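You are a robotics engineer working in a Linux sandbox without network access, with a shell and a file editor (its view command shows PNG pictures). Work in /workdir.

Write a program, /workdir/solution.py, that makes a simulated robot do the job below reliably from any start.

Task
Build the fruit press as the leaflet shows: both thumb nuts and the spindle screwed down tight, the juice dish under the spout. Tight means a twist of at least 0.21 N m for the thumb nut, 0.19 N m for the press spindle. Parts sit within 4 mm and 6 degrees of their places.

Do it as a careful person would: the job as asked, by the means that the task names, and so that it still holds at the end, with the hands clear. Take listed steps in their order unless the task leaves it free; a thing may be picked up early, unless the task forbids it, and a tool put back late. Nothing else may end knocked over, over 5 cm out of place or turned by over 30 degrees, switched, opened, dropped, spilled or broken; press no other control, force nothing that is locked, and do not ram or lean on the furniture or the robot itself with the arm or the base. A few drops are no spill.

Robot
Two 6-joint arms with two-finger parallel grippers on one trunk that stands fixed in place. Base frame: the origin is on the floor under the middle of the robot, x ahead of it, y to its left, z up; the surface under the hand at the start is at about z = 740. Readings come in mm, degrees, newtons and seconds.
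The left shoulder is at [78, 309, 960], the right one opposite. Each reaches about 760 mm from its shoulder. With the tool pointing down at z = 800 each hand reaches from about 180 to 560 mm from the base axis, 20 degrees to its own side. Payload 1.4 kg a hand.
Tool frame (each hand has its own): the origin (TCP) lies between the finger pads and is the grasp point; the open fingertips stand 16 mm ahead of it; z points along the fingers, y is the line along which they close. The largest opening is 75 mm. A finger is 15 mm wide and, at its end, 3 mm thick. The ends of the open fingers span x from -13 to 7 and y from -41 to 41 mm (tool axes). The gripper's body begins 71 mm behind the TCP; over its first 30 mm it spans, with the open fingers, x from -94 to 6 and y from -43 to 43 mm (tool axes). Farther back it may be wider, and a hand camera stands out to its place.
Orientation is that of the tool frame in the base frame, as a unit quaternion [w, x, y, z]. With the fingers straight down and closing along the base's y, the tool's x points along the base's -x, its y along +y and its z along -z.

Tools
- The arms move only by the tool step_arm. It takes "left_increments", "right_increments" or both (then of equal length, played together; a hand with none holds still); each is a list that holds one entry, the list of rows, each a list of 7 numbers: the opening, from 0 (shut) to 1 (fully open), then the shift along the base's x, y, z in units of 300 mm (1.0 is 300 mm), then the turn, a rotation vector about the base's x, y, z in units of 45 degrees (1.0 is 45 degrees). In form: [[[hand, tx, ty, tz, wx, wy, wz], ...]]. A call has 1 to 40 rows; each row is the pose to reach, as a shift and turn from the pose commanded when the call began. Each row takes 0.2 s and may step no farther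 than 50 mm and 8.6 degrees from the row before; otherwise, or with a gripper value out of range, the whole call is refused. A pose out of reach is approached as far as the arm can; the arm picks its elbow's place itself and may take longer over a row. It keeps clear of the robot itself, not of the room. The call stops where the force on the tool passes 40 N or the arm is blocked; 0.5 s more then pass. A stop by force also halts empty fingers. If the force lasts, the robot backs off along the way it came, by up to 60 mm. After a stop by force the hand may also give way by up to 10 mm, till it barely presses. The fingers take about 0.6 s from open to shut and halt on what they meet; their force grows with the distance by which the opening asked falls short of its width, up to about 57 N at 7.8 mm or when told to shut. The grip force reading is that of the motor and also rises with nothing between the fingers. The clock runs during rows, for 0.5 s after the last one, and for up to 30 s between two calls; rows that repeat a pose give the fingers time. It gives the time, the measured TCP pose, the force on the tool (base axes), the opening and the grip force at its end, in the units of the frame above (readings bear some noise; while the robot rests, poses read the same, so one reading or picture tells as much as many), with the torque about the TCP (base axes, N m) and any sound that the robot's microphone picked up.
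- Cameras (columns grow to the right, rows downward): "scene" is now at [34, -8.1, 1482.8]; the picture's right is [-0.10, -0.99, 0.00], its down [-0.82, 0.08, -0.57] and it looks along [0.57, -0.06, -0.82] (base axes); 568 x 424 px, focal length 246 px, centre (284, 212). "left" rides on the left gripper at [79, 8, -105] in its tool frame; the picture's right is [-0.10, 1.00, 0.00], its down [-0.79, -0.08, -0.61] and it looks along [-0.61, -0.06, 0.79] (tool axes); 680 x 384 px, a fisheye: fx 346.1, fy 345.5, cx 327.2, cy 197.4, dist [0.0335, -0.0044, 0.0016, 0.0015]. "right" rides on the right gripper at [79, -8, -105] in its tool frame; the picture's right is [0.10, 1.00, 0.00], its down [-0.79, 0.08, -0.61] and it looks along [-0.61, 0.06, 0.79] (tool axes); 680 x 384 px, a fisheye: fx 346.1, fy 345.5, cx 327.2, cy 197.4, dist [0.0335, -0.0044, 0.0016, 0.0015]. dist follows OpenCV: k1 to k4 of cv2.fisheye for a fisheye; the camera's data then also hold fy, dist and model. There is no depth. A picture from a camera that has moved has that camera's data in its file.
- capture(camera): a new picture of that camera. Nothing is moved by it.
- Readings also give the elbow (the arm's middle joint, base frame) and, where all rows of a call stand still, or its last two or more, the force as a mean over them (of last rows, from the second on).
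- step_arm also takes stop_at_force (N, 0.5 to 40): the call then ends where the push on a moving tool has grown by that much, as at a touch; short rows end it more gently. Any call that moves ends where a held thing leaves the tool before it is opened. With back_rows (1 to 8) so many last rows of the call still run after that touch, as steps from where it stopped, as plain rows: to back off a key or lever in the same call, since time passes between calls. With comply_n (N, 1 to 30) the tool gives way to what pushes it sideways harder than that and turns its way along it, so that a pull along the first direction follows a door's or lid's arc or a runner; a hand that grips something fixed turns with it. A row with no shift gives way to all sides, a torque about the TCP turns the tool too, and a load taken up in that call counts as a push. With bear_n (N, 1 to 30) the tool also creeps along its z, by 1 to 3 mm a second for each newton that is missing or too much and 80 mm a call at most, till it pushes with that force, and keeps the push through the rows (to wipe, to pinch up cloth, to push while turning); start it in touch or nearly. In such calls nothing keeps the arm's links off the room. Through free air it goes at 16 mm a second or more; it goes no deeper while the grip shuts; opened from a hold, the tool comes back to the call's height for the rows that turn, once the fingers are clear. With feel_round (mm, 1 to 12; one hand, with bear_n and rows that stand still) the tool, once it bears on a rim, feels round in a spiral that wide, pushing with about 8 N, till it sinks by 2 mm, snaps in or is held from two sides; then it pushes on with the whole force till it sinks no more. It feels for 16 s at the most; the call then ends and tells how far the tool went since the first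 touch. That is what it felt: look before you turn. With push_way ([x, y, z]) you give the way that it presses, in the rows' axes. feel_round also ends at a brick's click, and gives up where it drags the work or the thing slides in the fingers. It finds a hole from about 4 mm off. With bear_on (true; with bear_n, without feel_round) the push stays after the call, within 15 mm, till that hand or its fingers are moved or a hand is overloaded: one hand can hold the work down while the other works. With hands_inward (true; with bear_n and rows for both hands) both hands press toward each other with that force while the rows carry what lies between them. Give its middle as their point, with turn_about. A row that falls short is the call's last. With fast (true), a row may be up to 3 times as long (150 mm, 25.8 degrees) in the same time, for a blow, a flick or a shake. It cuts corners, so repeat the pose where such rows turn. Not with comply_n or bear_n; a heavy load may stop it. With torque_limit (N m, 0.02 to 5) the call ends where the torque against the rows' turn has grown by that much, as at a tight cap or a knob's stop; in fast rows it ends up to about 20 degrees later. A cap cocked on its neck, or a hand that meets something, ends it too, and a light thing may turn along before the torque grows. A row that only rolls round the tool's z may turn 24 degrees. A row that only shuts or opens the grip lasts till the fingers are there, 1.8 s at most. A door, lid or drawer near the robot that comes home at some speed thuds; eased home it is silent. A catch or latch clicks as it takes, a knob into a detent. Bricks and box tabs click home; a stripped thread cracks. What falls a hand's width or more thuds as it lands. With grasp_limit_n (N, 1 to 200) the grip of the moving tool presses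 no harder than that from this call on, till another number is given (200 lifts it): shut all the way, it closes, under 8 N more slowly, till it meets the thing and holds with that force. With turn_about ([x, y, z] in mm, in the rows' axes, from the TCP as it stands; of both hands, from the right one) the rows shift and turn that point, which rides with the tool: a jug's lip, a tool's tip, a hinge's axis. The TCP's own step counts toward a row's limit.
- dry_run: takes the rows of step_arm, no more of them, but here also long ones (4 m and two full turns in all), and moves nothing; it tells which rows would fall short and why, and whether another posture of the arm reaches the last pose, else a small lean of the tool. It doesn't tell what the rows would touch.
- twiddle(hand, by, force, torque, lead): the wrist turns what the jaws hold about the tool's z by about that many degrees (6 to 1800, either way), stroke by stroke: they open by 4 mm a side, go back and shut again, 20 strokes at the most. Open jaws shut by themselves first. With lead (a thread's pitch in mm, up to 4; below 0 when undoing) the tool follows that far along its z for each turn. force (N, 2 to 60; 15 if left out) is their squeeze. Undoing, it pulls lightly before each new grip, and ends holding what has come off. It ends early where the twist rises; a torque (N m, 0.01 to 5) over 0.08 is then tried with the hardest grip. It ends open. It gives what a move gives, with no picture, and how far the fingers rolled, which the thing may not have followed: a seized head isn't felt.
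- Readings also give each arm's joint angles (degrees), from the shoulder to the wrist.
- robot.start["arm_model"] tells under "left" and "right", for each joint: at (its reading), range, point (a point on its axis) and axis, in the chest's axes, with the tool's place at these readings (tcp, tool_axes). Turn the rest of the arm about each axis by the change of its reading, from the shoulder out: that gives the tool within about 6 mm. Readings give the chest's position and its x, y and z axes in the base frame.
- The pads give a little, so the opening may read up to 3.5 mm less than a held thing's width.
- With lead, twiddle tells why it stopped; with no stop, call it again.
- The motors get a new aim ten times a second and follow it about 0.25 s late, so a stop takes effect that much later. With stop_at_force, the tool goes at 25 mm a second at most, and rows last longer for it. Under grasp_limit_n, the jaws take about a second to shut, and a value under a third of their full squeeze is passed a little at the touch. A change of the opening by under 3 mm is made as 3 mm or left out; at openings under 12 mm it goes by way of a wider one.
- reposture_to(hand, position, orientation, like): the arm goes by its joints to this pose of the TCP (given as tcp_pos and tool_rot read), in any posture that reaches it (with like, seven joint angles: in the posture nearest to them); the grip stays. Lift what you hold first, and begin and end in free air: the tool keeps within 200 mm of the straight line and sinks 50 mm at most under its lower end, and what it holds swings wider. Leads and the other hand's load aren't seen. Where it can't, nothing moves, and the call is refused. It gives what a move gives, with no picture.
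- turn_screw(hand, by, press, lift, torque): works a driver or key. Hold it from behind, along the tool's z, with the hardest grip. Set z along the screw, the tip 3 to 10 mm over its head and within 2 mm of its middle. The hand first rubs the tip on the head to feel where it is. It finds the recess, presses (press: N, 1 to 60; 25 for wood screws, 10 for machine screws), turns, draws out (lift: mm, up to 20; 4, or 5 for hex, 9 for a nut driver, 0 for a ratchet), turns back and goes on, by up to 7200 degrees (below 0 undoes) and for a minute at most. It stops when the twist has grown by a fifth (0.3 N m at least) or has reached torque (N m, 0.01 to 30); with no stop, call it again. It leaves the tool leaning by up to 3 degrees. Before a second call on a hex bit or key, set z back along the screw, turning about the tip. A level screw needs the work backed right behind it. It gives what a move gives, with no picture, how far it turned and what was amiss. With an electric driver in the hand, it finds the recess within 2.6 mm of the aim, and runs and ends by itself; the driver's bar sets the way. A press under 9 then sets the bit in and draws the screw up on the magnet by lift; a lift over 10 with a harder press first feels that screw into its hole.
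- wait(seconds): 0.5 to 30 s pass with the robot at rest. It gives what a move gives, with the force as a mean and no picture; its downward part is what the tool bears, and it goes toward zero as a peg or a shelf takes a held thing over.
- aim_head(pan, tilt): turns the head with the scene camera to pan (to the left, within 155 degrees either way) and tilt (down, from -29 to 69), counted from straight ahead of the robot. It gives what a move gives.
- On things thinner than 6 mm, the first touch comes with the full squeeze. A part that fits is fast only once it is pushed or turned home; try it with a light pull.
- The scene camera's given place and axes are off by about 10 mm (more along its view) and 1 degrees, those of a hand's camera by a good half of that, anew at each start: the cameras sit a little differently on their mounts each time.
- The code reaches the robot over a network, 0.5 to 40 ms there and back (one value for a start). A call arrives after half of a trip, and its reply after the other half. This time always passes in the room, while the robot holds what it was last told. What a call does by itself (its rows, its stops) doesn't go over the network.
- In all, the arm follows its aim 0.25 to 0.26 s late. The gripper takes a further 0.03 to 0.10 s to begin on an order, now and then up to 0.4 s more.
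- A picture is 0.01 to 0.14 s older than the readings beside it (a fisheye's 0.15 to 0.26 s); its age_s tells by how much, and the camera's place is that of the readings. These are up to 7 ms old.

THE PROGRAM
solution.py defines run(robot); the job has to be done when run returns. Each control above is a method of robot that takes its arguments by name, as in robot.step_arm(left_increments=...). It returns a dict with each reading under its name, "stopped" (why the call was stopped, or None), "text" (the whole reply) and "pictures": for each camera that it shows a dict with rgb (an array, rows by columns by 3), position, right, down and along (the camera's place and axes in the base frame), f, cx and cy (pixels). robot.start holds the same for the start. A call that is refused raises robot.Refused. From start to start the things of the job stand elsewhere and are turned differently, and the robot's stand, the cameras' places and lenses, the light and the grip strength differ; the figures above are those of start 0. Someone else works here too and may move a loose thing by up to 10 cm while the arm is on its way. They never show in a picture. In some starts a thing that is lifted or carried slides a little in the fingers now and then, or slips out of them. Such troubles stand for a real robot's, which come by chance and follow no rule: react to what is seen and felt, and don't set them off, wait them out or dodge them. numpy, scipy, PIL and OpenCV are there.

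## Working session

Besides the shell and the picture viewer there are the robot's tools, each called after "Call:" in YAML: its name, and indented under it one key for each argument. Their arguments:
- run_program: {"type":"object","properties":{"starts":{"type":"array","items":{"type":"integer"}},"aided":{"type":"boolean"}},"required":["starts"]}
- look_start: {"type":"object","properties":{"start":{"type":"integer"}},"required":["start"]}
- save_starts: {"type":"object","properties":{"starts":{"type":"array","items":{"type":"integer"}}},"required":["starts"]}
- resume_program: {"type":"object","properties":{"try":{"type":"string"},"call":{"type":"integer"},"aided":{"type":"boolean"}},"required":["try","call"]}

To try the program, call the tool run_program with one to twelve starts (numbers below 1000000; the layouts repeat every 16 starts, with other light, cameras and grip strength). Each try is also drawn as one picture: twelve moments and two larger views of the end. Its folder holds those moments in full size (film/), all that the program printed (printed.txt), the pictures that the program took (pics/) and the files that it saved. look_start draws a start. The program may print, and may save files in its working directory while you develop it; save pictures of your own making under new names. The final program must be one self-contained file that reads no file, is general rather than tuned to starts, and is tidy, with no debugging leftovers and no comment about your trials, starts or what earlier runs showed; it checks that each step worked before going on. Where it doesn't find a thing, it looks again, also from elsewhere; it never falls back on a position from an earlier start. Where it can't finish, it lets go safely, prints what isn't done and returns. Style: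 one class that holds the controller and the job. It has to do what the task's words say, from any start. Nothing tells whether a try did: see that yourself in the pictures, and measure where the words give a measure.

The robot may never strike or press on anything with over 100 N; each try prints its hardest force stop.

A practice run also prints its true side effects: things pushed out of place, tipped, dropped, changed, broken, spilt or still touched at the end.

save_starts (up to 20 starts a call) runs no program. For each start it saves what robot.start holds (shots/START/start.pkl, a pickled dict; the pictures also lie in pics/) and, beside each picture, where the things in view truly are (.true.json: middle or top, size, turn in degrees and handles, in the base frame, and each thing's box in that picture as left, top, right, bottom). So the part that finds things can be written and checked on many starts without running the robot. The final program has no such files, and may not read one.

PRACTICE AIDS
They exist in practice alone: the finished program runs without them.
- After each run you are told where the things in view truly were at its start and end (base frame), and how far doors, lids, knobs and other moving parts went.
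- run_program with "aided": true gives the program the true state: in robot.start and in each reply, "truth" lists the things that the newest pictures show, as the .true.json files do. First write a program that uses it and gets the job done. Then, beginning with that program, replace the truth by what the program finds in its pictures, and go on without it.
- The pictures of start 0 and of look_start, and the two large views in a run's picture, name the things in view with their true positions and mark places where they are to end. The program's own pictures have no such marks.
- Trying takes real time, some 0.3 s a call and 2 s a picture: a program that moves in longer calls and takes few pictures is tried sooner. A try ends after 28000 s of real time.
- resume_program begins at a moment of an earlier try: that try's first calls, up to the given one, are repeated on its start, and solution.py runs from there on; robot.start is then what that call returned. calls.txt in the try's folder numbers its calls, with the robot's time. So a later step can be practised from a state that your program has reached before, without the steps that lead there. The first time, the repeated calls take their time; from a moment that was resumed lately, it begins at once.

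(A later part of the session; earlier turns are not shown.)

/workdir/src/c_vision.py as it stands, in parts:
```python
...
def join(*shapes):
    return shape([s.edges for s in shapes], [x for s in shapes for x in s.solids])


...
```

```bash
cd /workdir; cat > tools/tw.py <<'E'
import sys,re,glob
run=sys.argv[1]
for d in sorted(glob.glob('runs/%s_start*'%run)):
    groups=[]
    for l in open(d+'/out.txt'):
        if l.startswith('sweep'): groups.append([])
        m=re.match(r' w (\S+) span (\S+) (\w+) twist (\S+) (\S+)',l)
        if m and groups: groups[-1].append((float(m[2]),float(m[5])))
    print(d[-7:],' | '.join(' '.join('%.2f%s'%(t,'h' if s==16 else '') for s,t in g if s<17) for g in groups))
E
python tools/tw.py 043; cat src/a_geom.py src/b_arm.py
```

```text
start36 0.47 0.49 0.50 | 0.53 0.53 0.44 | 0.60 0.65 0.59
start38 0.35 0.32 0.42 0.58h 0.42h 0.43h | 0.82 0.73 0.64 | 0.76 0.76 0.87
start41 0.60 0.61 0.51 | 0.61 0.54 0.53 | 0.88 0.78 0.73
start43 0.17 0.06 0.15 0.28h 0.25h 0.07h 0.21 0.07 0.14 0.23h 0.23h 0.21h 0.19 0.10 0.16 0.14h 0.21h 0.28h 0.15 0.13 0.19 0.27h 0.27h 0.21h | 0.15 0.08 0.16 0.22h 0.20h 0.25h 0.25 0.12 0.04 0.24h 0.27h 0.21h 0.15 0.17 0.15 0.18h 0.30h 0.30h | 0.56 0.49 0.50
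start44 0.36 0.38 0.35 0.57h 0.47h 0.48h | 0.55 0.48 0.49 | 0.46 0.62 0.62
start48 0.21 0.19 0.27 0.31h 0.33h 0.43h | 0.58 0.58 0.59 | 0.48 0.40 0.46
start50 0.04 0.08 0.06 -0.02h 0.03h 0.09h 0.35 0.41 0.41 0.90h 0.81h 0.75h | 0.54 0.24 0.45 | 0.52 0.47 0.54
start51 0.54 0.54 0.52 | 0.47 0.51 0.49 | 0.77 0.65 0.73
start53 0.49 0.63 0.50 | 0.52 0.45 0.43 | 0.63 0.74 0.66
start62 0.52 0.55 0.55 | 0.60 0.81 0.61 | 0.01 0.19 0.20 0.42h 0.57h 0.34h
import functools
import itertools
import time
from types import SimpleNamespace

import cv2
import numpy as np
from scipy.optimize import linear_sum_assignment
from scipy.spatial import ConvexHull
from scipy.spatial.distance import cdist
from scipy.spatial.transform import Rotation

# ---------------------------------------------------------------------------
# Poses: 4 x 4 matrices, lengths in mm, angles in degrees
# ---------------------------------------------------------------------------
UP = np.array([0.0, 0.0, 1.0])
LEVEL = np.eye(4)


def unit(v):
    v = np.asarray(v, float)
    return v / (np.linalg.norm(v, axis=-1, keepdims=True) + 1e-12)


def pose(point=(0, 0, 0), axes=None):
    result = np.eye(4)
    result[:3, 3] = point
    if axes is not None:
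        result[:3, :3] = axes
    return result


def shift(x=0.0, y=0.0, z=0.0):
    return pose((x, y, z))


def spin(axis, degrees):
    """A turn about the x (0), y (1) or z (2) axis."""
    c, s = np.cos(np.radians(degrees)), np.sin(np.radians(degrees))
    i, j = (axis + 1) % 3, (axis + 2) % 3
    result = np.eye(4)
    result[i, i], result[i, j], result[j, i], result[j, j] = c, -s, s, c
    return result


def inverse(t):
    return pose(-t[:3, :3].T @ t[:3, 3], t[:3, :3].T)


def apply(t, points):
    return np.asarray(points, float) @ t[:3, :3].T + t[:3, 3]


def nudge(t, step):
    """Shift t by step[:3] and turn it about its own origin by step[3:] (base axes)."""
    turn = cv2.Rodrigues(np.radians(np.asarray(step[3:], float)))[0]
    return pose(t[:3, 3] + step[:3], turn @ t[:3, :3])


def offset(a, b):
    """The step with which nudge takes a to b."""
    turn = Rotation.from_matrix(b[:3, :3] @ a[:3, :3].T).as_rotvec(degrees=True)
    return np.concatenate([b[:3, 3] - a[:3, 3], turn])


def lever(arm):
    """Turns a step about one point into the same motion about a point arm away."""
    result = np.eye(6)
    result[:3, 3:] = np.radians(np.cross(np.eye(3), arm)).T
    return result


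def wrap(degrees):
    return (degrees + 180.0) % 360.0 - 180.0


def bearing(v):
    return float(np.degrees(np.arctan2(v[1], v[0])))


def flat(degrees):
    return np.array([np.cos(np.radians(degrees)), np.sin(np.radians(degrees)), 0.0])


def lean(t):
    """The angle between a pose's z axis and the vertical."""
    return float(np.degrees(np.arccos(np.clip(t[2, 2], -1, 1))))


def tool(point, heading, tilt):
    """Fingers closing level, leaning by tilt from straight down towards heading."""
    return pose(point) @ spin(2, heading) @ spin(1, 180 - tilt)


def pinch(point, heading, tilt):
    """As tool, but with the middle of the pads' last centimetre at point."""
    return tool(point, heading, tilt) @ shift(z=-8)
# ---------------------------------------------------------------------------
# The arms: kinematics, and their bulk as balls (x, y, z, radius)
# ---------------------------------------------------------------------------
JOINT_LOW = np.array([-148.0, -88.0, 2.0, -88.0, 2.0, -118.0])
JOINT_HIGH = np.array([173.0, 118.0, 155.0, 88.0, 178.0, 118.0])
JOINT_PLAY = np.array([0.13, 0.0, 0.0, 0.0, 0.06, 0.06])
JOINT_GIVE = np.array([0.716, 0.716, 0.716, 5.7, 5.7, 5.7])  # degrees per N m
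FLANGE = shift(166.3, 0, -44) @ spin(1, 90)
WIDEST = 75.0


def links(side, q):
    """The poses of the forearm, of the wrist and of the tool; side is 1 for the left arm."""
    upper = shift(60, 300 * side, 960) @ spin(2, -side * q[0]) @ shift(20) @ spin(1, q[1])
    fore = upper @ shift(z=264) @ spin(1, q[2] - 90)
    wrist = fore @ shift(245, 0, 60) @ spin(1, q[3])
    hand = wrist @ shift(74) @ spin(2, side * (q[4] - 90)) @ spin(0, -side * q[5])
    return fore, wrist, hand @ FLANGE


def forward(side, q):
    return links(side, q)[2]


def joints_for(side, t):
    """The joint angles that put the tool at t, or None where the arm is too short."""
    wrist = apply(t, (-44, 0, -166.3)) - (60, 300 * side, 960)
    swing = bearing(wrist)
    axes = (spin(2, -swing) @ t)[:3, :3]
    yaw, pitch = np.arcsin(np.clip(axes[1, 2], -1, 1)), np.arctan2(-axes[2, 2], axes[0, 2])
    x = np.hypot(wrist[0], wrist[1]) - 20 - 74 * np.cos(pitch)
    z = wrist[2] + 74 * np.sin(pitch)
    bend = (264 ** 2 + x * x + z * z - 245 ** 2 - 60 ** 2) / (2 * 264 * np.hypot(x, z))
    if abs(bend) > 1:
        return None
    upper = np.arctan2(x, z) - np.arccos(bend)
    fore = np.arctan2(60, 245) - np.arctan2(z - 264 * np.cos(upper), x - 264 * np.sin(upper))
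    upper, fore, pitch, yaw = np.degrees([upper, fore, pitch, yaw])
    across = axes[:, 1] @ (spin(1, pitch) @ spin(2, yaw))[:3, :3]
    return np.array([-side * swing, upper, 90 + fore - upper, pitch - fore, 90 + side * yaw,
                     -side * bearing(across[1:])])


def sag(q):
    """How far the hand's weight bends the wrist joints away from their readings."""
    pitch, yaw = np.radians([q[1] + q[2] + q[3] - 90, q[4] - 90])
    return np.array([0, 0, 0, 0.6 * np.cos(pitch), -0.58 * np.sin(pitch) * np.sin(yaw), 0])


def droop(side, q, point, force):
    """How far a force (in base axes) at a point of the tool pushes the soft joints off their command."""
    here = apply(forward(side, q), point)
    rates = np.array([apply(forward(side, q + 0.01 * e), point) - here for e in np.eye(6)]) / np.radians(0.01)
    return JOINT_GIVE * (rates @ force) / 1000


def slack(q):
    """How many degrees a posture is from the nearest limit or from a stretched elbow."""
    if q is None:
        return -np.inf
    return min((q - JOINT_LOW).min(), (JOINT_HIGH - q).min(), (q[2] - 18) / 2)


def strides(side, postures, length, turn):
    """The steps from each posture to the next, in units of the tool's going that far or turning that much."""
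    tools = [forward(side, q) for q in postures]
    steps = np.array([offset(a, b) for a, b in zip(tools, tools[1:])])
    return np.maximum(np.linalg.norm(steps[:, :3], axis=1) / length, np.linalg.norm(steps[:, 3:], axis=1) / turn) + 1e-6


def resting(side):
    return tool((330, 370 * side, 1030), 0, 20)


def string(a, b, count):
    return np.linspace(a, b, count)


FINGER_BALLS = np.vstack([
    string((7 - r, r, z, r), (back + r, r, z, r), count)
    for z, r, back, count in ((14, 2.0, -6, 3), (9, 2.4, -11, 4), (3, 2.9, -17, 4), (-4, 3.5, -23, 5),
                              (-12, 4.5, -31, 5), (-22, 6.5, -41, 5), (-34, 9, -53, 5),
                              (-48, 12, -72, 5), (-62, 13, -92, 5))])
CAMERA_CUBE = apply(shift(87.5, 8.5, -120.5) @ spin(1, -37.5), list(itertools.product((-5.5, 5.5), repeat=3)))
BODY_BALLS = np.vstack([string((x, -33, -76, 13), (x, 33, -76, 13), 4) for x in (-85, -65, -44, -23, -3)]
                       + [string((-44, 0, -108, 32), (-44, 0, -176, 34), 4), [(-84, 0, -98, 20)],
                          string((-8, 1, -124, 7), (72, 7.5, -121, 7), 9), np.insert(CAMERA_CUBE, 3, 7.5, axis=1)])
WRIST_BALLS = np.array([(0, 0, 0, 45), (40, 0, 10, 42), (74, 0, 68, 42)])
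FOREARM_BALLS = string((0, 0, 20, 50), (205, 0, 60, 40), 5)


def moved_balls(balls, t):
    return np.column_stack([apply(t, balls[:, :3]), balls[:, 3]])


def arm_balls(side, q, opening):
    """The balls of the gripper, then those of the wrist and the forearm, then the upper arm's."""
    fore, wrist, hand = links(side, q)
    finger = FINGER_BALLS + (0, opening / 2, 0, 0)
    gripper = np.vstack([finger, finger * (1, -1, 1, 1), BODY_BALLS * (1, side, 1, 1)])
    return (moved_balls(gripper, hand), np.vstack([moved_balls(WRIST_BALLS, wrist), moved_balls(FOREARM_BALLS, fore)]),
            string((65, 300 * side, 940, 60), (*fore[:3, 3], 50), 6))


def apart(a, b):
    return (cdist(a[:, :3], b[:, :3]) - a[:, 3:] - b[:, 3]).min()
```

View /workdir/runs/043_start43/film.png

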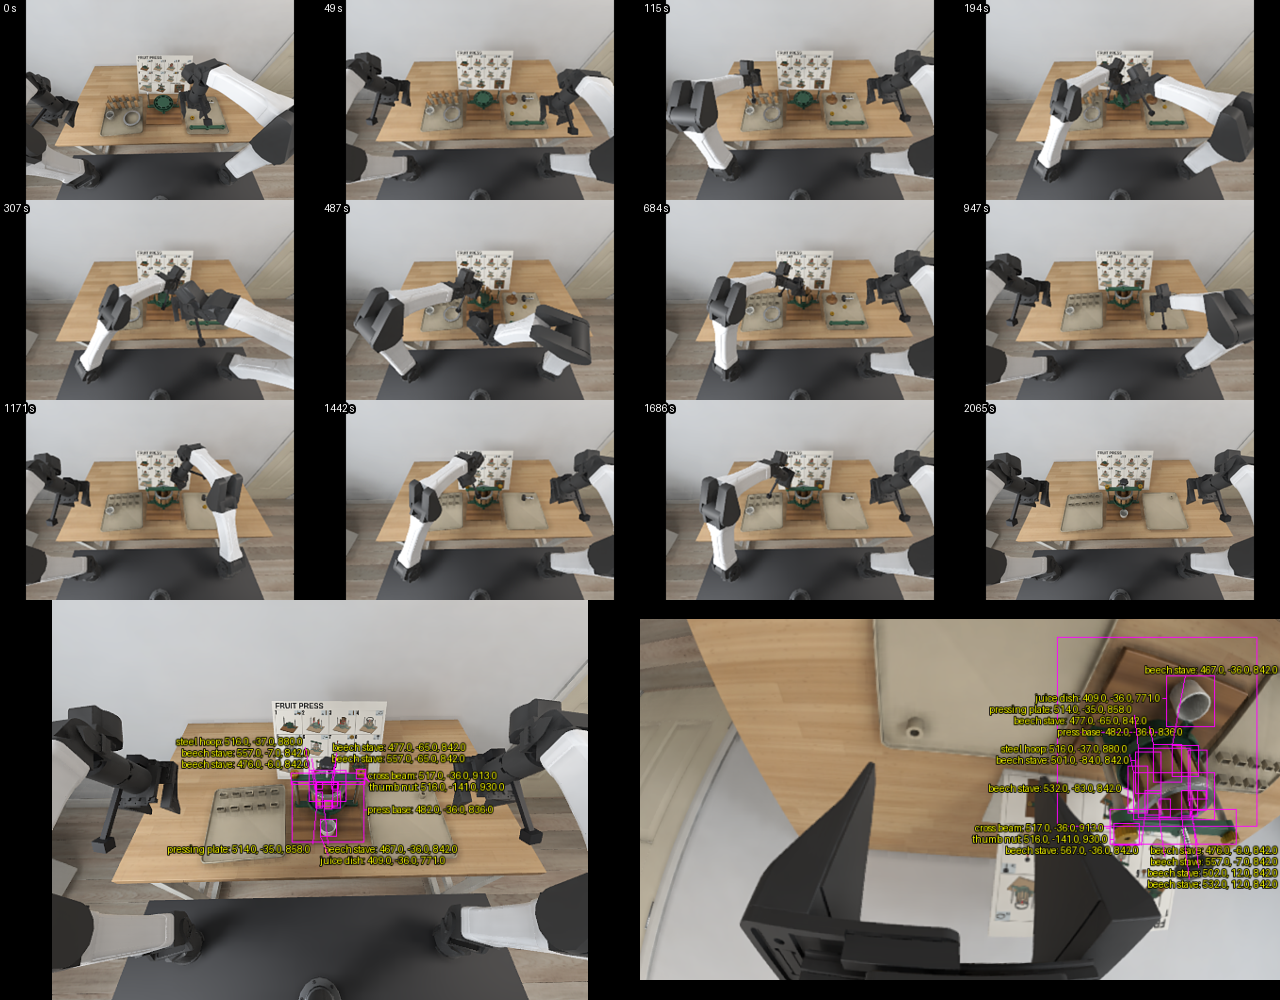

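```bash
cd /workdir; grep -n "sweep" runs/043_start{43,48,38,44,41}/out.txt; sed -n 1,5p runs/043_start43/calls.txt | cut -c1-300; grep -n -A12 "^sweep" runs/043_start43/out.txt | head -30 | cut -c1-220; cat tools/devlib.py; grep -n "thread\|Thread" src/d_parts.py
```

```text
runs/043_start43/out.txt:331:sweep right 20 79.39 -40.61 t 989.00
runs/043_start43/out.txt:400:sweep left 35 33.75 -91.25 t 1415.00
runs/043_start43/out.txt:466:sweep right 45 85.04 -24.96 t 1803.00
runs/043_start48/out.txt:336:sweep right 25 84.80 -45.20 t 1025.70
runs/043_start48/out.txt:380:sweep left 30 38.90 -91.10 t 1321.00
runs/043_start48/out.txt:426:sweep right 40 75.63 -14.37 t 1608.00
runs/043_start38/out.txt:313:sweep left 50 14.07 -65.93 t 1012.40
runs/043_start38/out.txt:370:sweep left 15 58.45 -131.55 t 1358.40
runs/043_start38/out.txt:421:sweep left 35 19.75 -80.25 t 1691.30
runs/043_start44/out.txt:310:sweep right 30 88.92 -41.08 t 962.80
runs/043_start44/out.txt:354:sweep left 20 42.24 -87.76 t 1246.50
runs/043_start44/out.txt:397:sweep left 40 12.24 -77.76 t 1529.60
runs/043_start41/out.txt:334:sweep right 15 89.83 -50.17 t 1053.00
runs/043_start41/out.txt:376:sweep left 25 41.20 -98.80 t 1322.70
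runs/043_start41/out.txt:434:sweep right 35 86.30 -23.70 t 1672.00
1 1.1 s aim_head
2 1.4 s capture
3 4.3 s step_arm
4 4.7 s capture
5 7.8 s step_arm
331:sweep right 20 79.39 -40.61 t 989.00
332- w 28.90 span 120.00 False twist -0.03 0.09 rest 7.50 pinch [ 1.1 -1.4  0.1] F [7.5, 2.3, 2.0]
333- w 28.90 span 120.00 False twist 0.02 0.08 rest 7.08 pinch [ 1.  -0.7  0.1] F [0.0, -0.1, 0.7]
334- w 28.90 span 120.00 False twist -0.05 -0.00 rest 6.67 pinch [-0.1  0.2 -2.4] F [0.8, 0.0, 2.1]
335- w 28.90 span 120.00 False twist -0.01 0.06 rest 6.25 pinch [ 1.4 -2.1  0.5] F [8.6, 2.7, 3.6]
336- w 28.90 span 120.00 False twist -0.00 0.03 rest 5.83 pinch [ 0.1  0.4 -2.3] F [-5.0, -2.5, 0.1]
337- w 28.90 span 120.00 False twist -0.02 0.05 rest 5.42 pinch [ 2.1 -1.3 -0. ] F [-4.8, -3.3, -1.3]
338- w 28.50 span 120.00 False twist -0.01 0.05 rest 5.00 pinch [ 1.9 -1.5 -0.6] F [7.0, 3.0, 1.5]
339- w 28.10 span 120.00 False twist 0.01 0.07 rest 4.58 pinch [ 1.1 -0.5 -1.1] F [0.2, -1.5, 0.8]
340- w 28.50 span 120.00 False twist -0.05 0.05 rest 4.17 pinch [ 0.7 -0.1  0.1] F [-6.1, -3.0, -0.7]
341- w 28.50 span 120.00 False twist -0.06 0.08 rest 3.75 pinch [ 1.2 -0.5 -2. ] F [-2.4, -1.6, 0.5]
342- w 28.10 span 120.00 False twist 0.02 0.02 rest 3.33 pinch [ 1.4 -1.5 -0.9] F [8.1, 2.4, 3.1]
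343- w 28.10 span 120.00 False twist -0.02 0.01 rest 2.92 pinch [ 1.3 -0.7 -1.3] F [-7.7, -2.6, 0.3]
--
400:sweep left 35 33.75 -91.25 t 1415.00
401- w 28.90 span 125.00 False twist 0.05 0.13 rest 7.50 pinch [ 0.2 -1.5 -3.4] F [-9.8, 1.7, -0.7]
402- w 28.50 span 125.00 False twist -0.04 0.06 rest 7.07 pinch [ 0.1 -2.3 -1.3] F [-6.6, 1.5, -0.1]
403- w 28.50 span 125.00 False twist -0.06 0.11 rest 6.63 pinch [ 0.3 -1.4 -1.7] F [-9.0, -0.2, -0.7]
404- w 28.90 span 125.00 False twist -0.01 0.03 rest 6.20 pinch [ 0.2 -1.3 -2. ] F [3.6, -1.3, -0.2]
405- w 28.90 span 125.00 False twist 0.03 0.07 rest 5.76 pinch [ 0.1 -1.  -3.2] F [-7.1, 1.5, -0.7]
406- w 28.90 span 125.00 False twist 0.01 0.05 rest 5.33 pinch [ 0.3 -1.1 -5.6] F [-9.3, 1.7, -0.5]
407- w 28.90 span 125.00 False twist 0.01 0.09 rest 4.90 pinch [ 0.4 -1.1 -3.1] F [-9.9, 1.4, -1.0]
408- w 28.50 span 125.00 False twist -0.02 0.06 rest 4.46 pinch [ 0.3 -2.1 -2. ] F [-9.0, 2.4, -1.5]
409- w 28.50 span 125.00 False twist -0.04 0.05 rest 4.03 pinch [ 0.2 -1.7 -1. ] F [-6.9, 0.8, 0.8]
410- w 28.90 span 125.00 False twist 0.00 0.11 rest 3.59 pinch [ 0.3 -1.8 -2.3] F [-7.8, 1.2, -2.4]
411- w 28.90 span 125.00 False twist -0.05 0.05 rest 3.16 pinch [ 0.3 -1.1 -1. ] F [-5.3, 0.6, -0.1]
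412- w 28.90 span 125.00 False twist 0.03 0.08 rest 2.73 pinch [ 0.3 -1.6 -2.5] F [-2.7, -0.8, 1.0]
--
466:sweep right 45 85.04 -24.96 t 1803.00
467- w 52.50 span 110.00 False twist 0.09 0.15 rest 14.70 pinch [ 0.9 -0.3 -3.7] F [-5.6, -7.8, -4.9]
import pickle,time,traceback
np.set_printoptions(precision=2,suppress=True,linewidth=170)
CAP=3000;LOGF=[];SHOTS=[];T0=time.time()
def log(*a):
    LOGF.append(' '.join(('%.2f'%x if isinstance(x,(float,np.floating)) else str(x)) for x in a))
def keep(J,view,tag,thing=None):
    SHOTS.append(dict(tag=tag,arm=view.arm.name,rgb=view.rgb.astype(np.uint8),place=view.place.copy(),lens=view.lens,dist=view.dist,cover=view.cover.astype(np.float32),press=J.press(),hand=J.hand(view.arm),
        kind=thing and thing.kind.name,held=thing and J.where(thing),things=[(t.kind.name,J.where(t)) for t in J.things if t is not thing and t.pose is not None]));LOGF[-1:]=[''.join(LOGF[-1:])+' #%d'%(len(SHOTS)-1)]
def finish():
    open('out.txt','w').write('\n'.join(LOGF)+'\n')
    if SHOTS: pickle.dump(SHOTS,open('shots.pkl','wb'))
def guarded(f):
    def run(robot):
        try: f(robot)
        except Exception: log(traceback.format_exc());print(traceback.format_exc()[-600:])
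        finally: log('real %.0f'%(time.time()-T0));finish()
    return run
def truths(robot):
    T=robot.capture(camera='scene')['truth'];return T['things'] if isinstance(T,dict) else T
KINDS={k.name:k for k in (STAVE,HOOP,PLATE,BEAM,DISH,NUT,SPINDLE,RACK,TRAY,LEAFLET,CADDY)}
def dev_things(J,T):
    d=J.press()@shift(-36);b=[t for t in T if t['name']=='press base'][0];S=shift(*(d[:2,3]-b['centre'][:2]),J.state[2]-813)
    M={'beech stave':STAVE,'steel hoop':HOOP,'pressing plate':PLATE,'cross beam':BEAM,'juice dish':DISH,'thumb nut':NUT};J.things=[]
    for t in T:
        if t['name'] in M: J.things.append(new_thing(M[t['name']],S@shift(*t['centre'][:2],t['foot_top_z'][0])@spin(2,t['yaw']+90)))
    st=[t for t in J.things if t.kind is STAVE];c=np.mean([t.pose[:3,3] for t in st],0)
    J.things.append(new_thing(RACK,pose(c,st[0].pose[:3,:3])@shift(-85.5,0,-5)))
    p=J.things[-1].pose[:3,3];q=J.press()[:3,3]
    J.things.append(new_thing(LEAFLET,shift(q[0]+140,q[1],740)))
def of(J,k): return [t for t in J.things if t.kind is k]
def state_of(J,a): return 'F',np.array(J.reading[a.name+'_contact_force']),'T',np.array(J.reading[a.name+'_ft_torque']),'w',J.reading[a.name+'_opening'],J.reading[a.name+'_grasp_force']
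class Counter:
    def __init__(s,r): s.r=r;s.n=0;s.start=r.start;s.Refused=r.Refused
    def __getattr__(s,k):
        def f(**a):
            s.n+=1;r=getattr(s.r,k)(**a)
            if k!='capture':
                if r['time']>CAP: raise RuntimeError('dev time cap')
                x=[l for l in r['text'].split('\n') if l.strip() and 'allow a turn' not in l and not l.startswith(('time:','left_','right_','chest','head pan','truth'))]
                if x or r['stopped']: log('   [%d %s stopped=%s] '%(s.n,k,r['stopped'])+' | '.join(x)[:400])
            return r
        return f
CHECKS={}
def check(J,name):
    "checkpoint for resume"
    A=[{**a.__dict__,'load':None if a.load is None else [t is a.load for t in J.things].index(True)} for a in J.arms]
    CHECKS[name]=dict(n=J.robot.n,state=J.state.copy(),spread=J.spread.copy(),arms=pickle.loads(pickle.dumps(A)),surveys=J.surveys,things=[({**t.__dict__,'kind':t.kind.name,'shape':None,'berth':t.berth and [t.berth is b for b in BERTHS].index(True)}) for t in J.things])
    log('CHECK',name,'call',J.robot.n,'t',J.reading['time']);pickle.dump(CHECKS,open('checks.pkl','wb'))
def restore(robot):
    import base64,zlib
    C=pickle.loads(zlib.decompress(base64.b64decode(SAVED)));J=FruitPress.__new__(FruitPress);J.robot=Counter(robot);J.robot.n=C['n'];J.state,J.spread=C['state'],C['spread']
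    J.unseen=[];J.losses=[];J.surveys=C.get('surveys',1);J.things=[SimpleNamespace(**{'sure':True,**t,'kind':KINDS[t['kind']],'shape':KINDS[t['kind']].shape,'berth':None if t.get('berth') is None else BERTHS[t['berth']]}) for t in C['things']]
    J.left,J.right=J.arms=[SimpleNamespace(**{'burden':0.,'rests':5,'width':0.,**a,'load':None if a['load'] is None else J.things[a['load']]}) for a in C['arms']];J.note(J.robot.wait(seconds=.5));return J
def doubt(J,a):
    f=lambda s:inverse(J.press(s))@J.held(a,s);o=f(J.state);R=np.column_stack([offset(o,f(J.state+.01*e))*100 for e in np.eye(48)]);return np.sqrt(np.diag(R@J.spread@R.T))[:3]
def true_in_press(J,names=None,cam='scene'):
    T=J.robot.capture(camera=cam).get('truth');T=(T['things'] if isinstance(T,dict) else T) or []
    b=[t for t in T if t['name']=='press base']
    if not b: return 'no truth'
    b=b[0];W=inverse(shift(*b['centre'][:2],813)@spin(2,b['yaw']+90)@shift(35))
    return '; '.join('%s %s t%s'%(t['name'].split()[-1],apply(W,t['centre']).round(1),t.get('tilt')) for t in T if t['name']!='press base' and (t['name'].split()[-1] in names if names else t['name']!='beech stave'))
DEVHOOK=None
114:         least=0.55, thread=None):
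120:    seatings = ROUND if thread else [turn for turn in turns if turn[2, 2] > 0]
122:                           spare=spare, squeeze=squeeze, wobble=wobble, weight=weight, least=least, thread=thread)
166:           thread=SimpleNamespace(pitch=1.25, rest=7.5, height=14.5, width=30, opening=47, squeeze=48))
172:               thread=SimpleNamespace(pitch=4.0, rest=14.7, height=5, width=54, opening=71, squeeze=20))
```

```bash
cd /workdir; cat src/e_robot.py
```

```text
class Trouble(Exception):
    """A step did not go as planned."""


def scatter(*sizes):
    return np.diag(np.square(sizes).astype(float))


def doubt_of(sort, t, *sizes):
    """The covariance of a part's pose t; it is always unsure how the spindle's lobes are turned and how it dips."""
    turns = np.hstack([np.zeros((2, 3)), [14 * t[:3, 2], 6 * np.cross(UP, t[:3, 2])]]) * (sort is SPINDLE)
    return scatter(*sizes) + turns.T @ turns


def beyond_doubt(sort, found):
    return found.share > sort.least + 0.08 and found.count > 80


def new_thing(sort, where):
    """A thing lies at pose, or, once it is in a berth, at seat in the press's frame."""
    return SimpleNamespace(kind=sort, shape=sort.shape, pose=where, seat=None, berth=None, sure=True)


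SHORT = "out of reach"
OFFSETS, MOUNT, DRIFT, GRIP = slice(0, 6), slice(6, 12), slice(12, 18), slice(42, 48)
DRIFT_SIZES = np.array([0.5, 0.5, 0.5, 0.15, 0.15, 0.15])


class FruitPress:
    """The controller of both arms, and the job.

    A Kalman filter holds where the press stands and, for each arm, the offsets of its joint
    readings, the error of its camera's mount and a small drift that fades as the arm moves.
    All poses in the methods are true ones as far as that filter knows them.
    """

    def __init__(self, robot):
        self.robot = robot
        self.state = np.array([0, 0, BLOCK_HEIGHT, 0, 0, -0.8] + [0] * 42)
        doubts = [1.2, .8, .8, 2.5, 1.8, 2.5, 5, 4, 6, .6, .6, .6, *DRIFT_SIZES]
        self.spread = scatter(15, 15, 3, 2, .25, .3, *doubts, *doubts, *[1] * 6)
        self.left, self.right = self.arms = [
            SimpleNamespace(name=name, side=side, part=np.arange(18) + first, play=np.zeros(6), joints=None,
                            load=None, grip=None, width=0.0, burden=0.0, rests=5, asked=robot.start[name + "_opening"])
            for name, side, first in (("left", 1, 6), ("right", -1, 24))]
        self.things, self.unseen, self.losses, self.surveys = [], [], [], 0
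        self.note(robot.start)
        for arm in self.arms:
            arm.command = arm.joints.copy()
            arm.mount = inverse(forward(arm.side, arm.joints)) @ given_place(robot.start["pictures"][arm.name])

    # -- readings and calibration -------------------------------------------------------------
    def note(self, reply):
        self.reading = reply
        for arm in self.arms:
            w, x, y, z = reply[arm.name + "_tool_rot"]
            arm.opening = reply[arm.name + "_opening"]
            self.note_pose(arm, pose(reply[arm.name + "_tcp_pos"], Rotation.from_quat([x, y, z, w]).as_matrix()),
                           np.delete(np.array(reply[arm.name + "_joint angles"], float), 2))
        return reply

    def note_pose(self, arm, read, listed):
        joints = joints_for(arm.side, read)
        if joints is None or np.abs(joints - listed).max() > 2:
            joints = listed
        if arm.joints is not None:
            arm.play = np.clip(arm.play - (joints - arm.joints), -JOINT_PLAY, JOINT_PLAY)
            keep, drift = np.exp(-np.abs(joints - arm.joints).max() / 25), arm.part[DRIFT]
            self.state[drift] *= keep
            self.spread[drift] *= keep
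            self.spread[:, drift] *= keep
            self.spread[drift, drift] += (1 - keep ** 2) * DRIFT_SIZES ** 2
        arm.joints = joints

    def press(self, state=None):
        state = self.state if state is None else state
        return shift(*state[:3]) @ spin(2, state[3])

    def trunk(self, state=None):
        roll, pitch = (self.state if state is None else state)[4:6]
        return shift(z=960) @ spin(0, roll) @ spin(1, pitch) @ shift(z=-960)

    def posture(self, arm, state=None):
        errors = (self.state if state is None else state)[arm.part]
        return arm.joints + arm.play + sag(arm.joints) + errors[OFFSETS]

    def hand(self, arm, state=None):
        errors = (self.state if state is None else state)[arm.part]
        return nudge(self.trunk(state) @ forward(arm.side, self.posture(arm, state)), errors[DRIFT])

    def camera(self, arm, state=None):
        errors = (self.state if state is None else state)[arm.part]
        return self.hand(arm, state) @ nudge(arm.mount, errors[MOUNT])

    def grip(self, arm, state=None):
        """The pose of the held thing in the tool's frame."""
        return nudge(arm.grip, (self.state if state is None else state)[GRIP])

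    def held(self, arm, state=None):
        return self.hand(arm, state) @ self.grip(arm, state)

    def where(self, thing):
        for arm in self.arms:
            if arm.load is thing:
                return self.held(arm)
        return thing.pose if thing.seat is None else self.press() @ thing.seat

    def other(self, arm):
        return self.right if arm is self.left else self.left

    def solids(self, *skip):
        known = [t for t in self.things if not any(t is s for s in skip)]
        return [s for thing in known for s in placed(shape((), thing.shape.solids), self.where(thing)).solids]

    def balls(self, arm):
        return moved_balls(np.vstack(arm_balls(arm.side, self.posture(arm), arm.opening)), self.trunk())

    def look(self, arm):
        """A picture from the hand's camera, taken at rest."""
        for _ in range(3):
            before = forward(arm.side, arm.joints)
            time.sleep(0.3)
            picture = self.robot.capture(camera=arm.name)["pictures"][arm.name]
            self.note_pose(arm, given_place(picture) @ inverse(arm.mount), arm.joints)
            if np.abs(offset(before, forward(arm.side, arm.joints))).max() < 0.35:
                break
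        return self.view_of(arm, picture)

    def view_of(self, arm, picture):
        view = make_view(picture, self.camera(arm))
        balls = np.vstack([self.balls(a) for a in self.arms])
        view.arm = arm
        view.cover = balls[np.linalg.norm(balls[:, :3] - view.place[:3, 3], axis=1) > balls[:, 3] + 25]
        return view

    def learn(self, view, thing, where, noise, others=(), least=0.55, count=15):
        """Fit a thing whose pose where(state) the filter predicts, and correct the filter by it."""
        def seen(state):
            return view.place @ inverse(self.camera(view.arm, state)) @ where(state)

        start = seen(self.state)
        rates = np.column_stack([offset(start, seen(self.state + 0.01 * e)) * 100 for e in np.eye(48)])
        spread = rates @ self.spread @ rates.T + noise
        result = self.last_fit = locate([view], thing, start, spread, others)
        if result.share < least or result.count < count:
            return False
        gain = self.spread @ rates.T @ np.linalg.inv(spread)
        miss, before = offset(start, result.pose), self.state.copy()
        for _ in range(2):
            self.state = before + gain @ miss
            miss = offset(seen(self.state), result.pose) + rates @ (self.state - before)
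        self.spread += gain @ (result.spread - spread) @ gain.T
        view.place = self.camera(view.arm)
        return True

    def learn_fingers(self, view):
        view.cover, cover = view.cover[:0], view.cover
        found = self.learn(view, finger_shape(view.arm.opening), lambda state: self.hand(view.arm, state),
                           scatter(.5, .3, .6, .4, .4, .4), least=0.7)
        view.place, view.cover = self.camera(view.arm), cover
        return found

    def learn_press(self, view):
        beams = [thing for thing in self.things if thing.kind is BEAM and thing.seat is not None]
        model = join(PRESS, *(placed(beam.shape, beam.seat) for beam in beams))
        return self.learn(view, model, self.press, scatter(.2, .2, .2, .1, .1, .1), self.solids(*beams))

    # -- moving ---------------------------------------------------------------------------------
    def posture_for(self, arm, t):
        return joints_for(arm.side, inverse(self.trunk()) @ nudge(t, -self.state[arm.part[DRIFT]]))

    def give(self, arm, q):
        """How far the weight that the hand bears pushes the joints off their command."""
        if not arm.burden:
            return 0
        return droop(arm.side, q, apply(self.grip(arm), (0, 0, 10)), -arm.burden * self.trunk()[2, :3])

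    def send(self, arm, postures, opening=None, **options):
        """Play postures as rows, taking up the joints' play; tells why it stopped, if it did."""
        opening = arm.asked if opening is None else opening
        play, last, motors = arm.play, self.posture(arm), [arm.command]
        for q in postures:
            if q is None:
                raise Trouble("a pose is out of reach")
            play = np.where(np.abs(q - last) > 0.03, -np.sign(q - last) * JOINT_PLAY, play)
            last = np.where(np.abs(q - last) > 0.03, q, last)
            aim = q - play - sag(q) - self.state[arm.part[OFFSETS]] - self.give(arm, q)
            count = np.ceil(strides(arm.side, [motors[-1], aim], 48, 8.3)[0])
            motors += list(np.linspace(motors[-1], aim, int(count) + 1)[1:])
        for first in range(1, len(motors), 40):
            origin, batch = forward(arm.side, arm.command), motors[first:first + 40]
            rows = [[float(np.clip(opening / WIDEST, 0, 1)),
                     *(offset(origin, forward(arm.side, q)) / (300, 300, 300, 45, 45, 45)).tolist()] for q in batch]
            reply = self.note(self.robot.step_arm(**{arm.name + "_increments": [rows]}, **options))
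            arm.command, arm.asked = batch[-1], opening
            if "left the tool" in reply["text"]:
                arm.width, arm.burden = np.inf, 0.0
            if reply["stopped"] or SHORT in reply["text"]:
                self.anchor(arm, afresh=True)
                return reply["stopped"] or SHORT
        return None

    def anchor(self, arm, afresh=False):
        """Rows count from the motors' aim, which is not read out: average it from where the arm rests."""
        arm.rests = 1 if afresh else min(arm.rests + 1, 10)
        arm.command = arm.command + (arm.joints - self.give(arm, arm.joints) - arm.command) / arm.rests

    def line_to(self, arm, start, goal, pace):
        """Postures along a straight line, pace mm (and a third as many degrees) apart."""
        step = offset(start, goal)
        count = np.ceil(max(np.linalg.norm(step[:3]) / pace, np.linalg.norm(step[3:]) / min(pace / 3, 7), 1))
        return [self.posture_for(arm, nudge(start, step * k / count)) for k in np.arange(count) + 1]

    def glide(self, arm, legs, opening=None, **options):
        """Go along straight legs, each given by its end and its pace."""
        starts = [self.hand(arm)] + [end for end, _ in legs]
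        return self.send(arm, [q for start, leg in zip(starts, legs) for q in self.line_to(arm, start, *leg)],
                         opening, **options)

    def jaws(self, arm, opening, **options):
        row = [float(np.clip(opening / WIDEST, 0, 1)), 0, 0, 0, 0, 0, 0]
        if self.note(self.robot.step_arm(**{arm.name + "_increments": [[row] * 2]}, **options))["stopped"]:
            self.anchor(arm, afresh=True)
        arm.asked = opening

    def obstacles(self, *skip):
        return (placed(SURROUNDINGS, shift(z=self.state[2])).solids + placed(PRESS, self.press()).solids
                + self.solids(*skip, self.left.load, self.right.load) + self.unseen)

    def roomer(self, arm, solids, alone=False):
        """A function that tells how much room a posture leaves around the arm and its load.

        With alone, the load is left out and the other arm is taken to be parked.
        """
        planes, others, trunk = stacked(solids), self.balls(self.other(arm)), self.trunk()
        if alone:
            others = np.vstack(arm_balls(-arm.side, joints_for(-arm.side, resting(-arm.side)), WIDEST))
        elif self.other(arm).load is not None:
            t = self.hand(self.other(arm))
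            others = np.vstack([others, moved_balls(others, shift(*0.7 * (self.way_in(t)[0] - t)[:3, 3]))])
        load = np.zeros((0, 4))
        if arm.load is not None and not alone:
            points = np.vstack([arm.load.shape.edges[:, :3] * (1, 1, k) for k in (0, 1)])
            points = points[np.unique((points / 7).round(), axis=0, return_index=True)[1]]
            load = np.insert(apply(self.grip(arm), points), 3, 0, axis=1)

        def room(q, opening):
            if slack(q) < 0:
                return -np.inf
            hand, lower, upper = (moved_balls(b, trunk) for b in arm_balls(arm.side, q, opening))
            hand = np.vstack([hand, moved_balls(load, trunk @ forward(arm.side, q))])
            balls = np.vstack([hand, lower])
            return min((gaps(planes, balls) - 0.15 * balls[:, 3]).min(), apart(balls, others) - 30,
                       apart(hand, upper) - 15)
        return room

    def spaced(self, arm, corners, pace):
        """Postures through the corners, eased at both ends; pace(q) is the length of a row there."""
        fine = [corners[0]]
        for a, b in zip(corners, corners[1:]):
            fine += list(np.linspace(a, b, int(np.abs(b - a).max() / 4) + 2)[1:])
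        paces = np.array([pace(q) for q in fine], float)
        paces = np.minimum(paces[1:], paces[:-1])
        rows = np.maximum(strides(arm.side, fine, paces, np.minimum(paces / 4, 7)),
                          np.abs(np.diff(fine, axis=0)).max(axis=1) / 10)
        marks = np.concatenate([[0], np.cumsum(rows)])
        shares = np.ones(int(marks[-1]) + 4)
        shares[[0, -2, -1]] = 0.5, 0.4, 0.1
        at = np.cumsum(shares) / shares.sum() * marks[-1]
        return np.column_stack([np.interp(at, marks, column) for column in np.transpose(fine)])

    def way_out(self, arm, q, room):
        """Postures from q straight out of a narrow place: upward, or else also back towards the arm."""
        t, first = forward(arm.side, q), room(q)
        best = min(first, 18), [q]
        for direction in (UP, unit(UP - t[:3, 2]), unit(UP - 0.5 * flat(self.facing(arm, t[:3, 3])))):
            way = [q]
            while best[0] < 14 and len(way) < 13:
                way = [*way, joints_for(arm.side, shift(*10 * len(way) * direction) @ t)]
                gap = room(way[-1]) if slack(way[-1]) > 1 else -np.inf
                if gap < min(first, 8) - 1:
                    break
                best = max(best, (gap - 0.2 * len(way), way), key=lambda pair: pair[0])
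        return best[1]

    def route(self, arm, goal, room):
        """The corners of a way to a posture that keeps high and clear of everything, or None."""
        out, down = self.way_out(arm, self.posture(arm), room), self.way_out(arm, goal, room)[::-1]
        start, goal, rest = out[-1], down[0], joints_for(arm.side, resting(arm.side))
        ends = np.array([room(start), room(goal)])
        tools = np.array([forward(arm.side, q)[:3, 3] for q in (start, goal)])
        hang = 0 if arm.load is None else max(self.hand(arm)[2, 3] - self.held(arm)[2, 3] - 15, 0)

        def free(q, high, widening):
            here = forward(arm.side, q)[:3, 3]
            away = np.linalg.norm(tools - here, axis=1)
            return (here[2] > min(high, *(tools[:, 2] + 0.4 * away - 15)) and slack(q) > min(slack(start), slack(goal), 6) - 1
                    and room(q) > min(14, *(ends + widening * away - 1.5)))

        random = np.random.default_rng(0)
        for attempt in range(500):
            lifts = random.normal(size=(2, 6)) * (0.3, 0.5, 0.5, 0.5, 0.4, 0.3) - (0, 1, 0, 0, 0, 0)
            shares = np.sort(random.random(2)) if attempt % 2 else np.array([0.05, 0.95])
            middles = start + shares[:, None] * (goal - start)
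            if attempt > 40 and attempt % 4 > 1:
                middles += (rest - middles) * random.random((2, 1)) + lifts * 10 * random.random()
            else:
                middles += lifts * min(attempt / 4, 35)
            path = self.spaced(arm, [start, *middles, goal], lambda q: 12)
            demands = (self.state[2] + 50 + hang, 0.35) if attempt < 250 else (self.state[2] - 60, 0.15)
            if all(free(q, *demands) for q in path[random.permutation(len(path))]):
                return [*out, *middles, *down]
        return None

    def travel(self, arm, goals, opening=None):
        """Go round the obstacles to the first of some poses to which there is a way; tells whether it got to one."""
        widest = max(arm.opening, arm.asked if opening is None else opening)
        room = functools.partial(self.roomer(arm, self.obstacles()), opening=widest)
        for t, goal in ((t, self.posture_for(arm, t)) for t in goals):
            corners = slack(goal) > 0 and self.route(arm, goal, room)
            if not corners:
                log("no way", arm.name)
                continue
            way = self.spaced(arm, corners, lambda q: np.clip(1.3 * room(q), 8, 40 if arm.load is None else 30))
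            stopped = self.send(arm, [*way, goal], opening)
            if not stopped and not self.arrives(arm, t):
                log("MISSED", arm.name, offset(t, self.hand(arm)), arm.joints, self.reading[arm.name + "_contact_force"]); [keep(self, self.look(a), "missed") for a in self.arms]; self.robot.capture(camera="scene")
                self.send(arm, way[::-1])
                self.anchor(arm, afresh=True)
                raise Trouble("the %s arm did not get where it was sent" % arm.name)
            if stopped and stopped != SHORT:
                raise Trouble("the %s arm was stopped on its way" % arm.name)
            if self.arrives(arm, t):
                self.anchor(arm)
                return True
        return False

    def arrives(self, arm, t):
        """Whether the hand is at a pose, or gets there within a second."""
        if np.linalg.norm((self.hand(arm) - t)[:3, 3]) > 10:
            log("late", arm.name, offset(t, self.hand(arm)))
            self.note(self.robot.wait(seconds=1))
        return np.linalg.norm((self.hand(arm) - t)[:3, 3]) < 20

    def go(self, arm, goal, opening=None, lifts=(0,)):
        """Travel to a pose, raised by the first of the lifts that can be reached."""
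        if not self.travel(arm, [shift(z=lift) @ goal for lift in lifts], opening):
            raise Trouble("there is no free way for the %s arm" % arm.name)

    def park(self, arm):
        """Take an arm to its rest, if need be after the other one."""
        if np.abs(offset(self.hand(arm), resting(arm.side))).max() > 15 and not self.travel(arm, [resting(arm.side)]):
            if self.other(arm).load is None:
                self.go(self.other(arm), resting(-arm.side))
            self.go(arm, resting(arm.side))

    # -- looking --------------------------------------------------------------------------------
    def lookout(self, arm, point, distance, heading, slant):
        """The tool pose from which the camera sees point, slant degrees off straight down."""
        t = tool((0, 0, 0), heading, slant - 24)
        way = np.sin(np.radians(slant)) * flat(heading) - np.cos(np.radians(slant)) * UP
        t[:3, 3] = point - distance * way - apply(t, arm.mount[:3, 3])
        return t

    def facing(self, arm, point):
        return bearing(np.asarray(point)[:2] - (60, 300 * arm.side))

    def go_look(self, arm, points, distance, swing=0.0, slant=40.0, skip=(), shun=None):
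        """Take a picture of the points from as near to the wished side as room and sight allow.

        With shun, a heading, the camera rather looks across that heading than along it.
        """
        points = np.atleast_2d(points)
        middle = points.mean(axis=0)
        solids = placed(PRESS, self.press()).solids + self.solids(*skip, self.left.load, self.right.load)
        room = self.roomer(arm, self.obstacles())
        cover, ahead = self.balls(self.other(arm)), self.facing(arm, middle) + swing
        choices = [(abs(turn) + 1.5 * abs(tip) + 0.4 * more
                    + (0 if shun is None else 150 * (flat(ahead + turn) @ flat(shun)) ** 2), turn, tip, more)
                   for turn, tip, more in itertools.product(range(-105, 106, 15), range(-30, 41, 10), FARTHER)]
        places = {}
        for cost, turn, tip, more in sorted(choices):
            if cost > min([best for best, _ in places.values()], default=np.inf) + 45:
                break
            t = self.lookout(arm, middle, distance + more, ahead + turn, slant + tip)
            q = self.posture_for(arm, t)
            if cost < places.get(turn, [np.inf])[0] and slack(q) > 7 and room(q, WIDEST) > 15:
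                cost += 300 * hidden(solids, cover, apply(t, arm.mount[:3, 3]), points).mean()
                if cost < places.get(turn, [np.inf])[0]:
                    places[turn] = cost, t
        ranked = [t for _, t in sorted(places.values(), key=lambda place: place[0])]
        self.travel(arm, ranked[:4], WIDEST if arm.load is None else None)
        return self.look(arm)
```

```bash
cd /workdir; sed -n '349,378p' runs/043_start43/out.txt | awk '{print $2,$4,$5,$7,$8,$10}' | tr '\n' ';'; echo; sed -n '416,440p' runs/043_start43/out.txt | awk '{print $2,$4,$5,$7,$8,$10}' | tr '\n' ';'; echo; grep CHECK runs/043_start43/out.txt | tail -7; sed -n 150,207p src/d_parts.py; cat tools/ck.py; cat dev/full.py; cat tools/mk.py
```

```text
28.50 120.00 False 0.03 0.03 0.42;28.50 120.00 False -0.04 0.32 0.00;28.90 11.00 False -0.06 0.17 0.00;28.90 11.00 False -0.05 0.06 0.00;28.90 11.00 False -0.01 0.15 0.00;28.90 16.00 False -0.01 0.28 0.00;28.90 16.00 False 0.01 0.25 0.00;28.90 16.00 False 0.01 0.07 0.00;step_arm in row (right hand): torque;28.90 120.00 True -0.04 -0.08 0.00;28.90 11.00 False 0.06 0.21 0.00;28.90 11.00 False -0.04 0.07 0.00;28.90 11.00 False -0.03 0.14 0.00;28.90 16.00 False 0.03 0.23 0.00;28.90 16.00 False 0.03 0.23 0.00;28.90 16.00 False 0.03 0.21 0.00;step_arm in row (right hand): torque;28.90 120.00 True -0.03 -0.12 0.00;28.90 11.00 False 0.07 0.19 0.00;28.90 11.00 False -0.01 0.10 0.00;28.90 11.00 False 0.01 0.16 0.00;28.90 16.00 False -0.04 0.14 0.00;28.90 16.00 False 0.05 0.21 0.00;28.90 16.00 False 0.04 0.28 0.00;step_arm in row (right hand): torque;28.90 120.00 True -0.04 -0.15 0.00;28.90 11.00 False 0.06 0.15 0.00;28.90 11.00 False -0.00 0.13 0.00;28.90 11.00 False 0.01 0.19 0.00;28.90 16.00 False -0.02 0.27 0.00;
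28.90 125.00 False -0.05 0.04 0.99;28.90 125.00 False -0.05 0.06 0.56;28.90 125.00 False 0.02 0.14 0.12;step_arm in row (left hand): torque;28.90 125.00 True -0.08 -0.02 0.00;28.90 11.00 False 0.04 0.15 0.00;28.90 11.00 False -0.05 0.08 0.00;28.90 11.00 False -0.02 0.16 0.00;28.90 16.00 False 0.03 0.22 0.00;28.90 16.00 False -0.00 0.20 0.00;28.90 16.00 False 0.03 0.25 0.00;step_arm in row (left hand): torque;28.90 125.00 True -0.04 0.17 0.00;28.90 11.00 False -0.00 0.25 0.00;28.90 11.00 False 0.00 0.12 0.00;28.90 11.00 False -0.04 0.04 0.00;28.90 16.00 False -0.01 0.24 0.00;28.90 16.00 False -0.04 0.27 0.00;28.90 16.00 False 0.01 0.21 0.00;step_arm in row (left hand): torque;28.90 125.00 True 0.01 -0.11 0.00;28.90 11.00 False 0.00 0.15 0.00;28.90 11.00 False -0.08 0.17 0.00;28.90 11.00 False 0.06 0.15 0.00;28.90 16.00 False 0.02 0.18 0.00;
CHECK s11 call 425 t 810.00
CHECK s12 call 461 t 874.20
CHECK s13 call 491 t 933.30
CHECK s14 call 715 t 1362.40
CHECK s15 call 910 t 1743.50
CHECK s16 call 1019 t 1989.70
CHECK s17 call 1057 t 2053.50
              lie(shift(z=11.2) @ spin(0, 90) @ shift(z=-42.3), 14, 180)],
             STAVE_GRIPS, HALVES + [shift(z=84.6) @ FLIP @ half for half in HALVES], spare=16, wobble=0.4, least=0.68)
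# Any rim or edge of the table looks like a stave's sides, so its ends count threefold in a search.
STAVE.sought = join(STAVE.shape, shape([STAVE.shape.edges[np.abs(STAVE.shape.edges[:, 5]) < 0.5]] * 2))
HOOP = kind("hoop", hoop_shape(), COOL, [lie(LEVEL, 12)],
            [(shift(0, 55.7 * side, 15.5) @ spin(0, 4 * side) @ pinch((0, 0, 0), 0, tilt), 13.5, 0)
             for side in (-1, 1) for tilt in range(-30, 51, 10)], ROUND, weight=2.0)
PLATE = kind("pressing plate", plate_shape(), WARM, [lie(LEVEL, 8)],
             pinches(29, [(0, 0, 83)], range(-30, 71, 10)), ROUND, weight=1.3)
BEAM = kind("cross beam", beam_shape(), (-1, 1, 0), [lie(LEVEL, 12, 180)],
            [grip for heading in range(70, 111, 10) for grip in pinches(36, [(0, 0, 13)], range(-20, 51, 10), heading)],
            HALVES, squeeze=200, weight=6.4)
NUT = kind("thumb nut", join(cylinder(14.9, 5.7, 18, YELLOW, gap=4), circle(18 * UP, 4.05, DARK, 12),
                             cylinder(8, 0, 5.7, None)), (0, 1, -1), [lie(LEVEL, 14)],
           pinches(30, [(0, 0, 14.5)], [-30, -20, -10, *range(0, 56, 5)])
           + pinches(30, [(0, 0, 18.5)], range(-30, 51, 10), cost=2), ROUND, spare=16, weight=0.6,
           thread=SimpleNamespace(pitch=1.25, rest=7.5, height=14.5, width=30, opening=47, squeeze=48))
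SPINDLE = kind("spindle", spindle_shape(), (-0.6, -0.3, 0.4),
               [lie(shift(z=26.5) @ spin(1, 86), 28, 180, 14), lie(shift(z=12) @ FLIP, 14, 60)],
               [(turn @ pinch((-17, 0, 0), 0, 90) @ spin(2, roll), 24, 0) for turn in ROUND[:5] for roll in (-90, 90)]
               + [(turn @ FLIP @ pinch((0, 0, 27), 0, tilt), 10.5, 0) for turn in ROUND[:5:2] for tilt in (45, 55, 62)],
               ROUND[::5], squeeze=200, wobble=6, weight=1.0, least=0.55,
               thread=SimpleNamespace(pitch=4.0, rest=14.7, height=5, width=54, opening=71, squeeze=20))
DISH = kind("juice dish", join(cylinder(27.9, 1, 32.5, BRIGHT, taper=0.9, gap=7),
                               circle(32.5 * UP, 24.5, BRIGHT, inside=False)), (-0.9, 0, 1.1), [lie(LEVEL, 25)],
            pinches(55, [(0, 0, 25)], [-30, -20, -10, *range(0, 51, 5)]), ROUND, squeeze=20, least=0.48)
PARTS = [(DISH, 1), (SPINDLE, 1), (PLATE, 1), (HOOP, 1), (NUT, 2), (BEAM, 1), (STAVE, 10)]


def berth(sort, seat, rim, marks, path, depth=4.2):
    """Where a part belongs in the press's frame.

    It meets what receives it when it is rim over its seat, and is in when it has gone depth
    farther; marks are its points to watch then.
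    The path holds the ways from the seat by which the hand brings it; at the last it is let go.
    """
    return SimpleNamespace(kind=sort, seat=seat, rim=rim, marks=marks, path=np.array(path, float), depth=depth)


def slot_berth(turn):
    return berth(STAVE, spin(2, turn) @ shift(SLOT_RADIUS, 0, -SLOT_DEPTH), SLOT_DEPTH, np.outer((0, 15, 40), UP),
                 np.outer((22, 7), UP))


FIRST_STAVES = [slot_berth(turn) for turn in (72, 108, 252, 288)]
OTHER_STAVES = [slot_berth(turn) for turn in (0, 36, 144, 180, 216, 324)]
LATER_PARTS = [
    berth(HOOP, shift(z=59.5), 12, [63 * flat(turn) + 15 * UP for turn in range(0, 360, 45)], np.outer((25, 7), UP), 2.2),
    berth(PLATE, LEVEL, 74, [40 * UP] + [44 * flat(turn) + 10 * UP for turn in range(0, 360, 90)],
          np.outer((83, 40, 0), UP)),
    berth(BEAM, shift(z=SHOULDER), 28, [(0, y, z) for y in (-POST_Y, POST_Y) for z in (-4, 17)], np.outer((36, 0), UP)),
    *(berth(NUT, shift(0, y, BEAM_TOP), STUD_TOP - BEAM_TOP, np.outer((0, 10, -8, -25), UP), np.outer((20, 7.5), UP), 2.2)
      for y in (-POST_Y, POST_Y)),
    berth(SPINDLE, shift(z=CAP_TOP + SPINDLE_LENGTH), BEAM_TOP - CAP_TOP, np.outer((-20, -60, -73, -82), UP),
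          np.outer((27, 14.7), UP), 2.0),
    berth(DISH, shift(-107, 0, BOARD), 0, [28 * flat(turn) + 32 * UP for turn in range(0, 360, 90)],
          [(-18, 0, 25), (-18, 0, 3), (0, 0, 2)])]
BERTHS = FIRST_STAVES + OTHER_STAVES + LATER_PARTS
exec(open('/workdir/tools/world.py').read())
def from_check(run,name,start):
    C=pickle.load(open(glob.glob(f'runs/{run}*/checks.pkl')[0],'rb'))[name];J=world(start%16);J.state,J.spread=C['state'],C['spread']
    J.things=[SimpleNamespace(**{**t,'kind':KINDS[t['kind']],'shape':KINDS[t['kind']].shape,'berth':None if t.get('berth') is None else BERTHS[t['berth']]}) for t in C['things']]
    J.left,J.right=J.arms=[SimpleNamespace(**{**a,'load':None}) for a in C['arms']];return J
@guarded
def run(robot):
    J=FruitPress(Counter(robot));J.run();log('END',J.reading['time'])
# mk.py [dev_script [run checkpoint]] : solution.py = src parts + tools/devlib.py + dev script ; no arg = final
import sys,glob,pickle,base64,zlib,os
s=''.join(open(f).read().rstrip('\n')+('\n\n' if os.path.basename(f)[0]>='e' else '\n\n\n') for f in sorted(glob.glob('/workdir/src/[a-y]_*.py')))
if len(sys.argv)>1:
    s+='\n'+open('/workdir/tools/devlib.py').read()+'\n'+open('/workdir/dev/common.py').read()+'\n'+open(sys.argv[1]).read()
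    if len(sys.argv)>2:
        d=glob.glob('/workdir/runs/'+sys.argv[2]+'*')[0];C=pickle.load(open(d+'/checks.pkl','rb'))[sys.argv[3]];print('resume',os.path.basename(d),'call',C['n'])
        s+='\nSAVED=%r\n'%base64.b64encode(zlib.compress(pickle.dumps(C)))
else: s=s.rstrip('\n')+'\n\n\n'+open('/workdir/src/z_run.py').read()
open('/workdir/solution.py','w').write(s);compile(s,'solution.py','exec');print(s.count('\n'),'lines')
```

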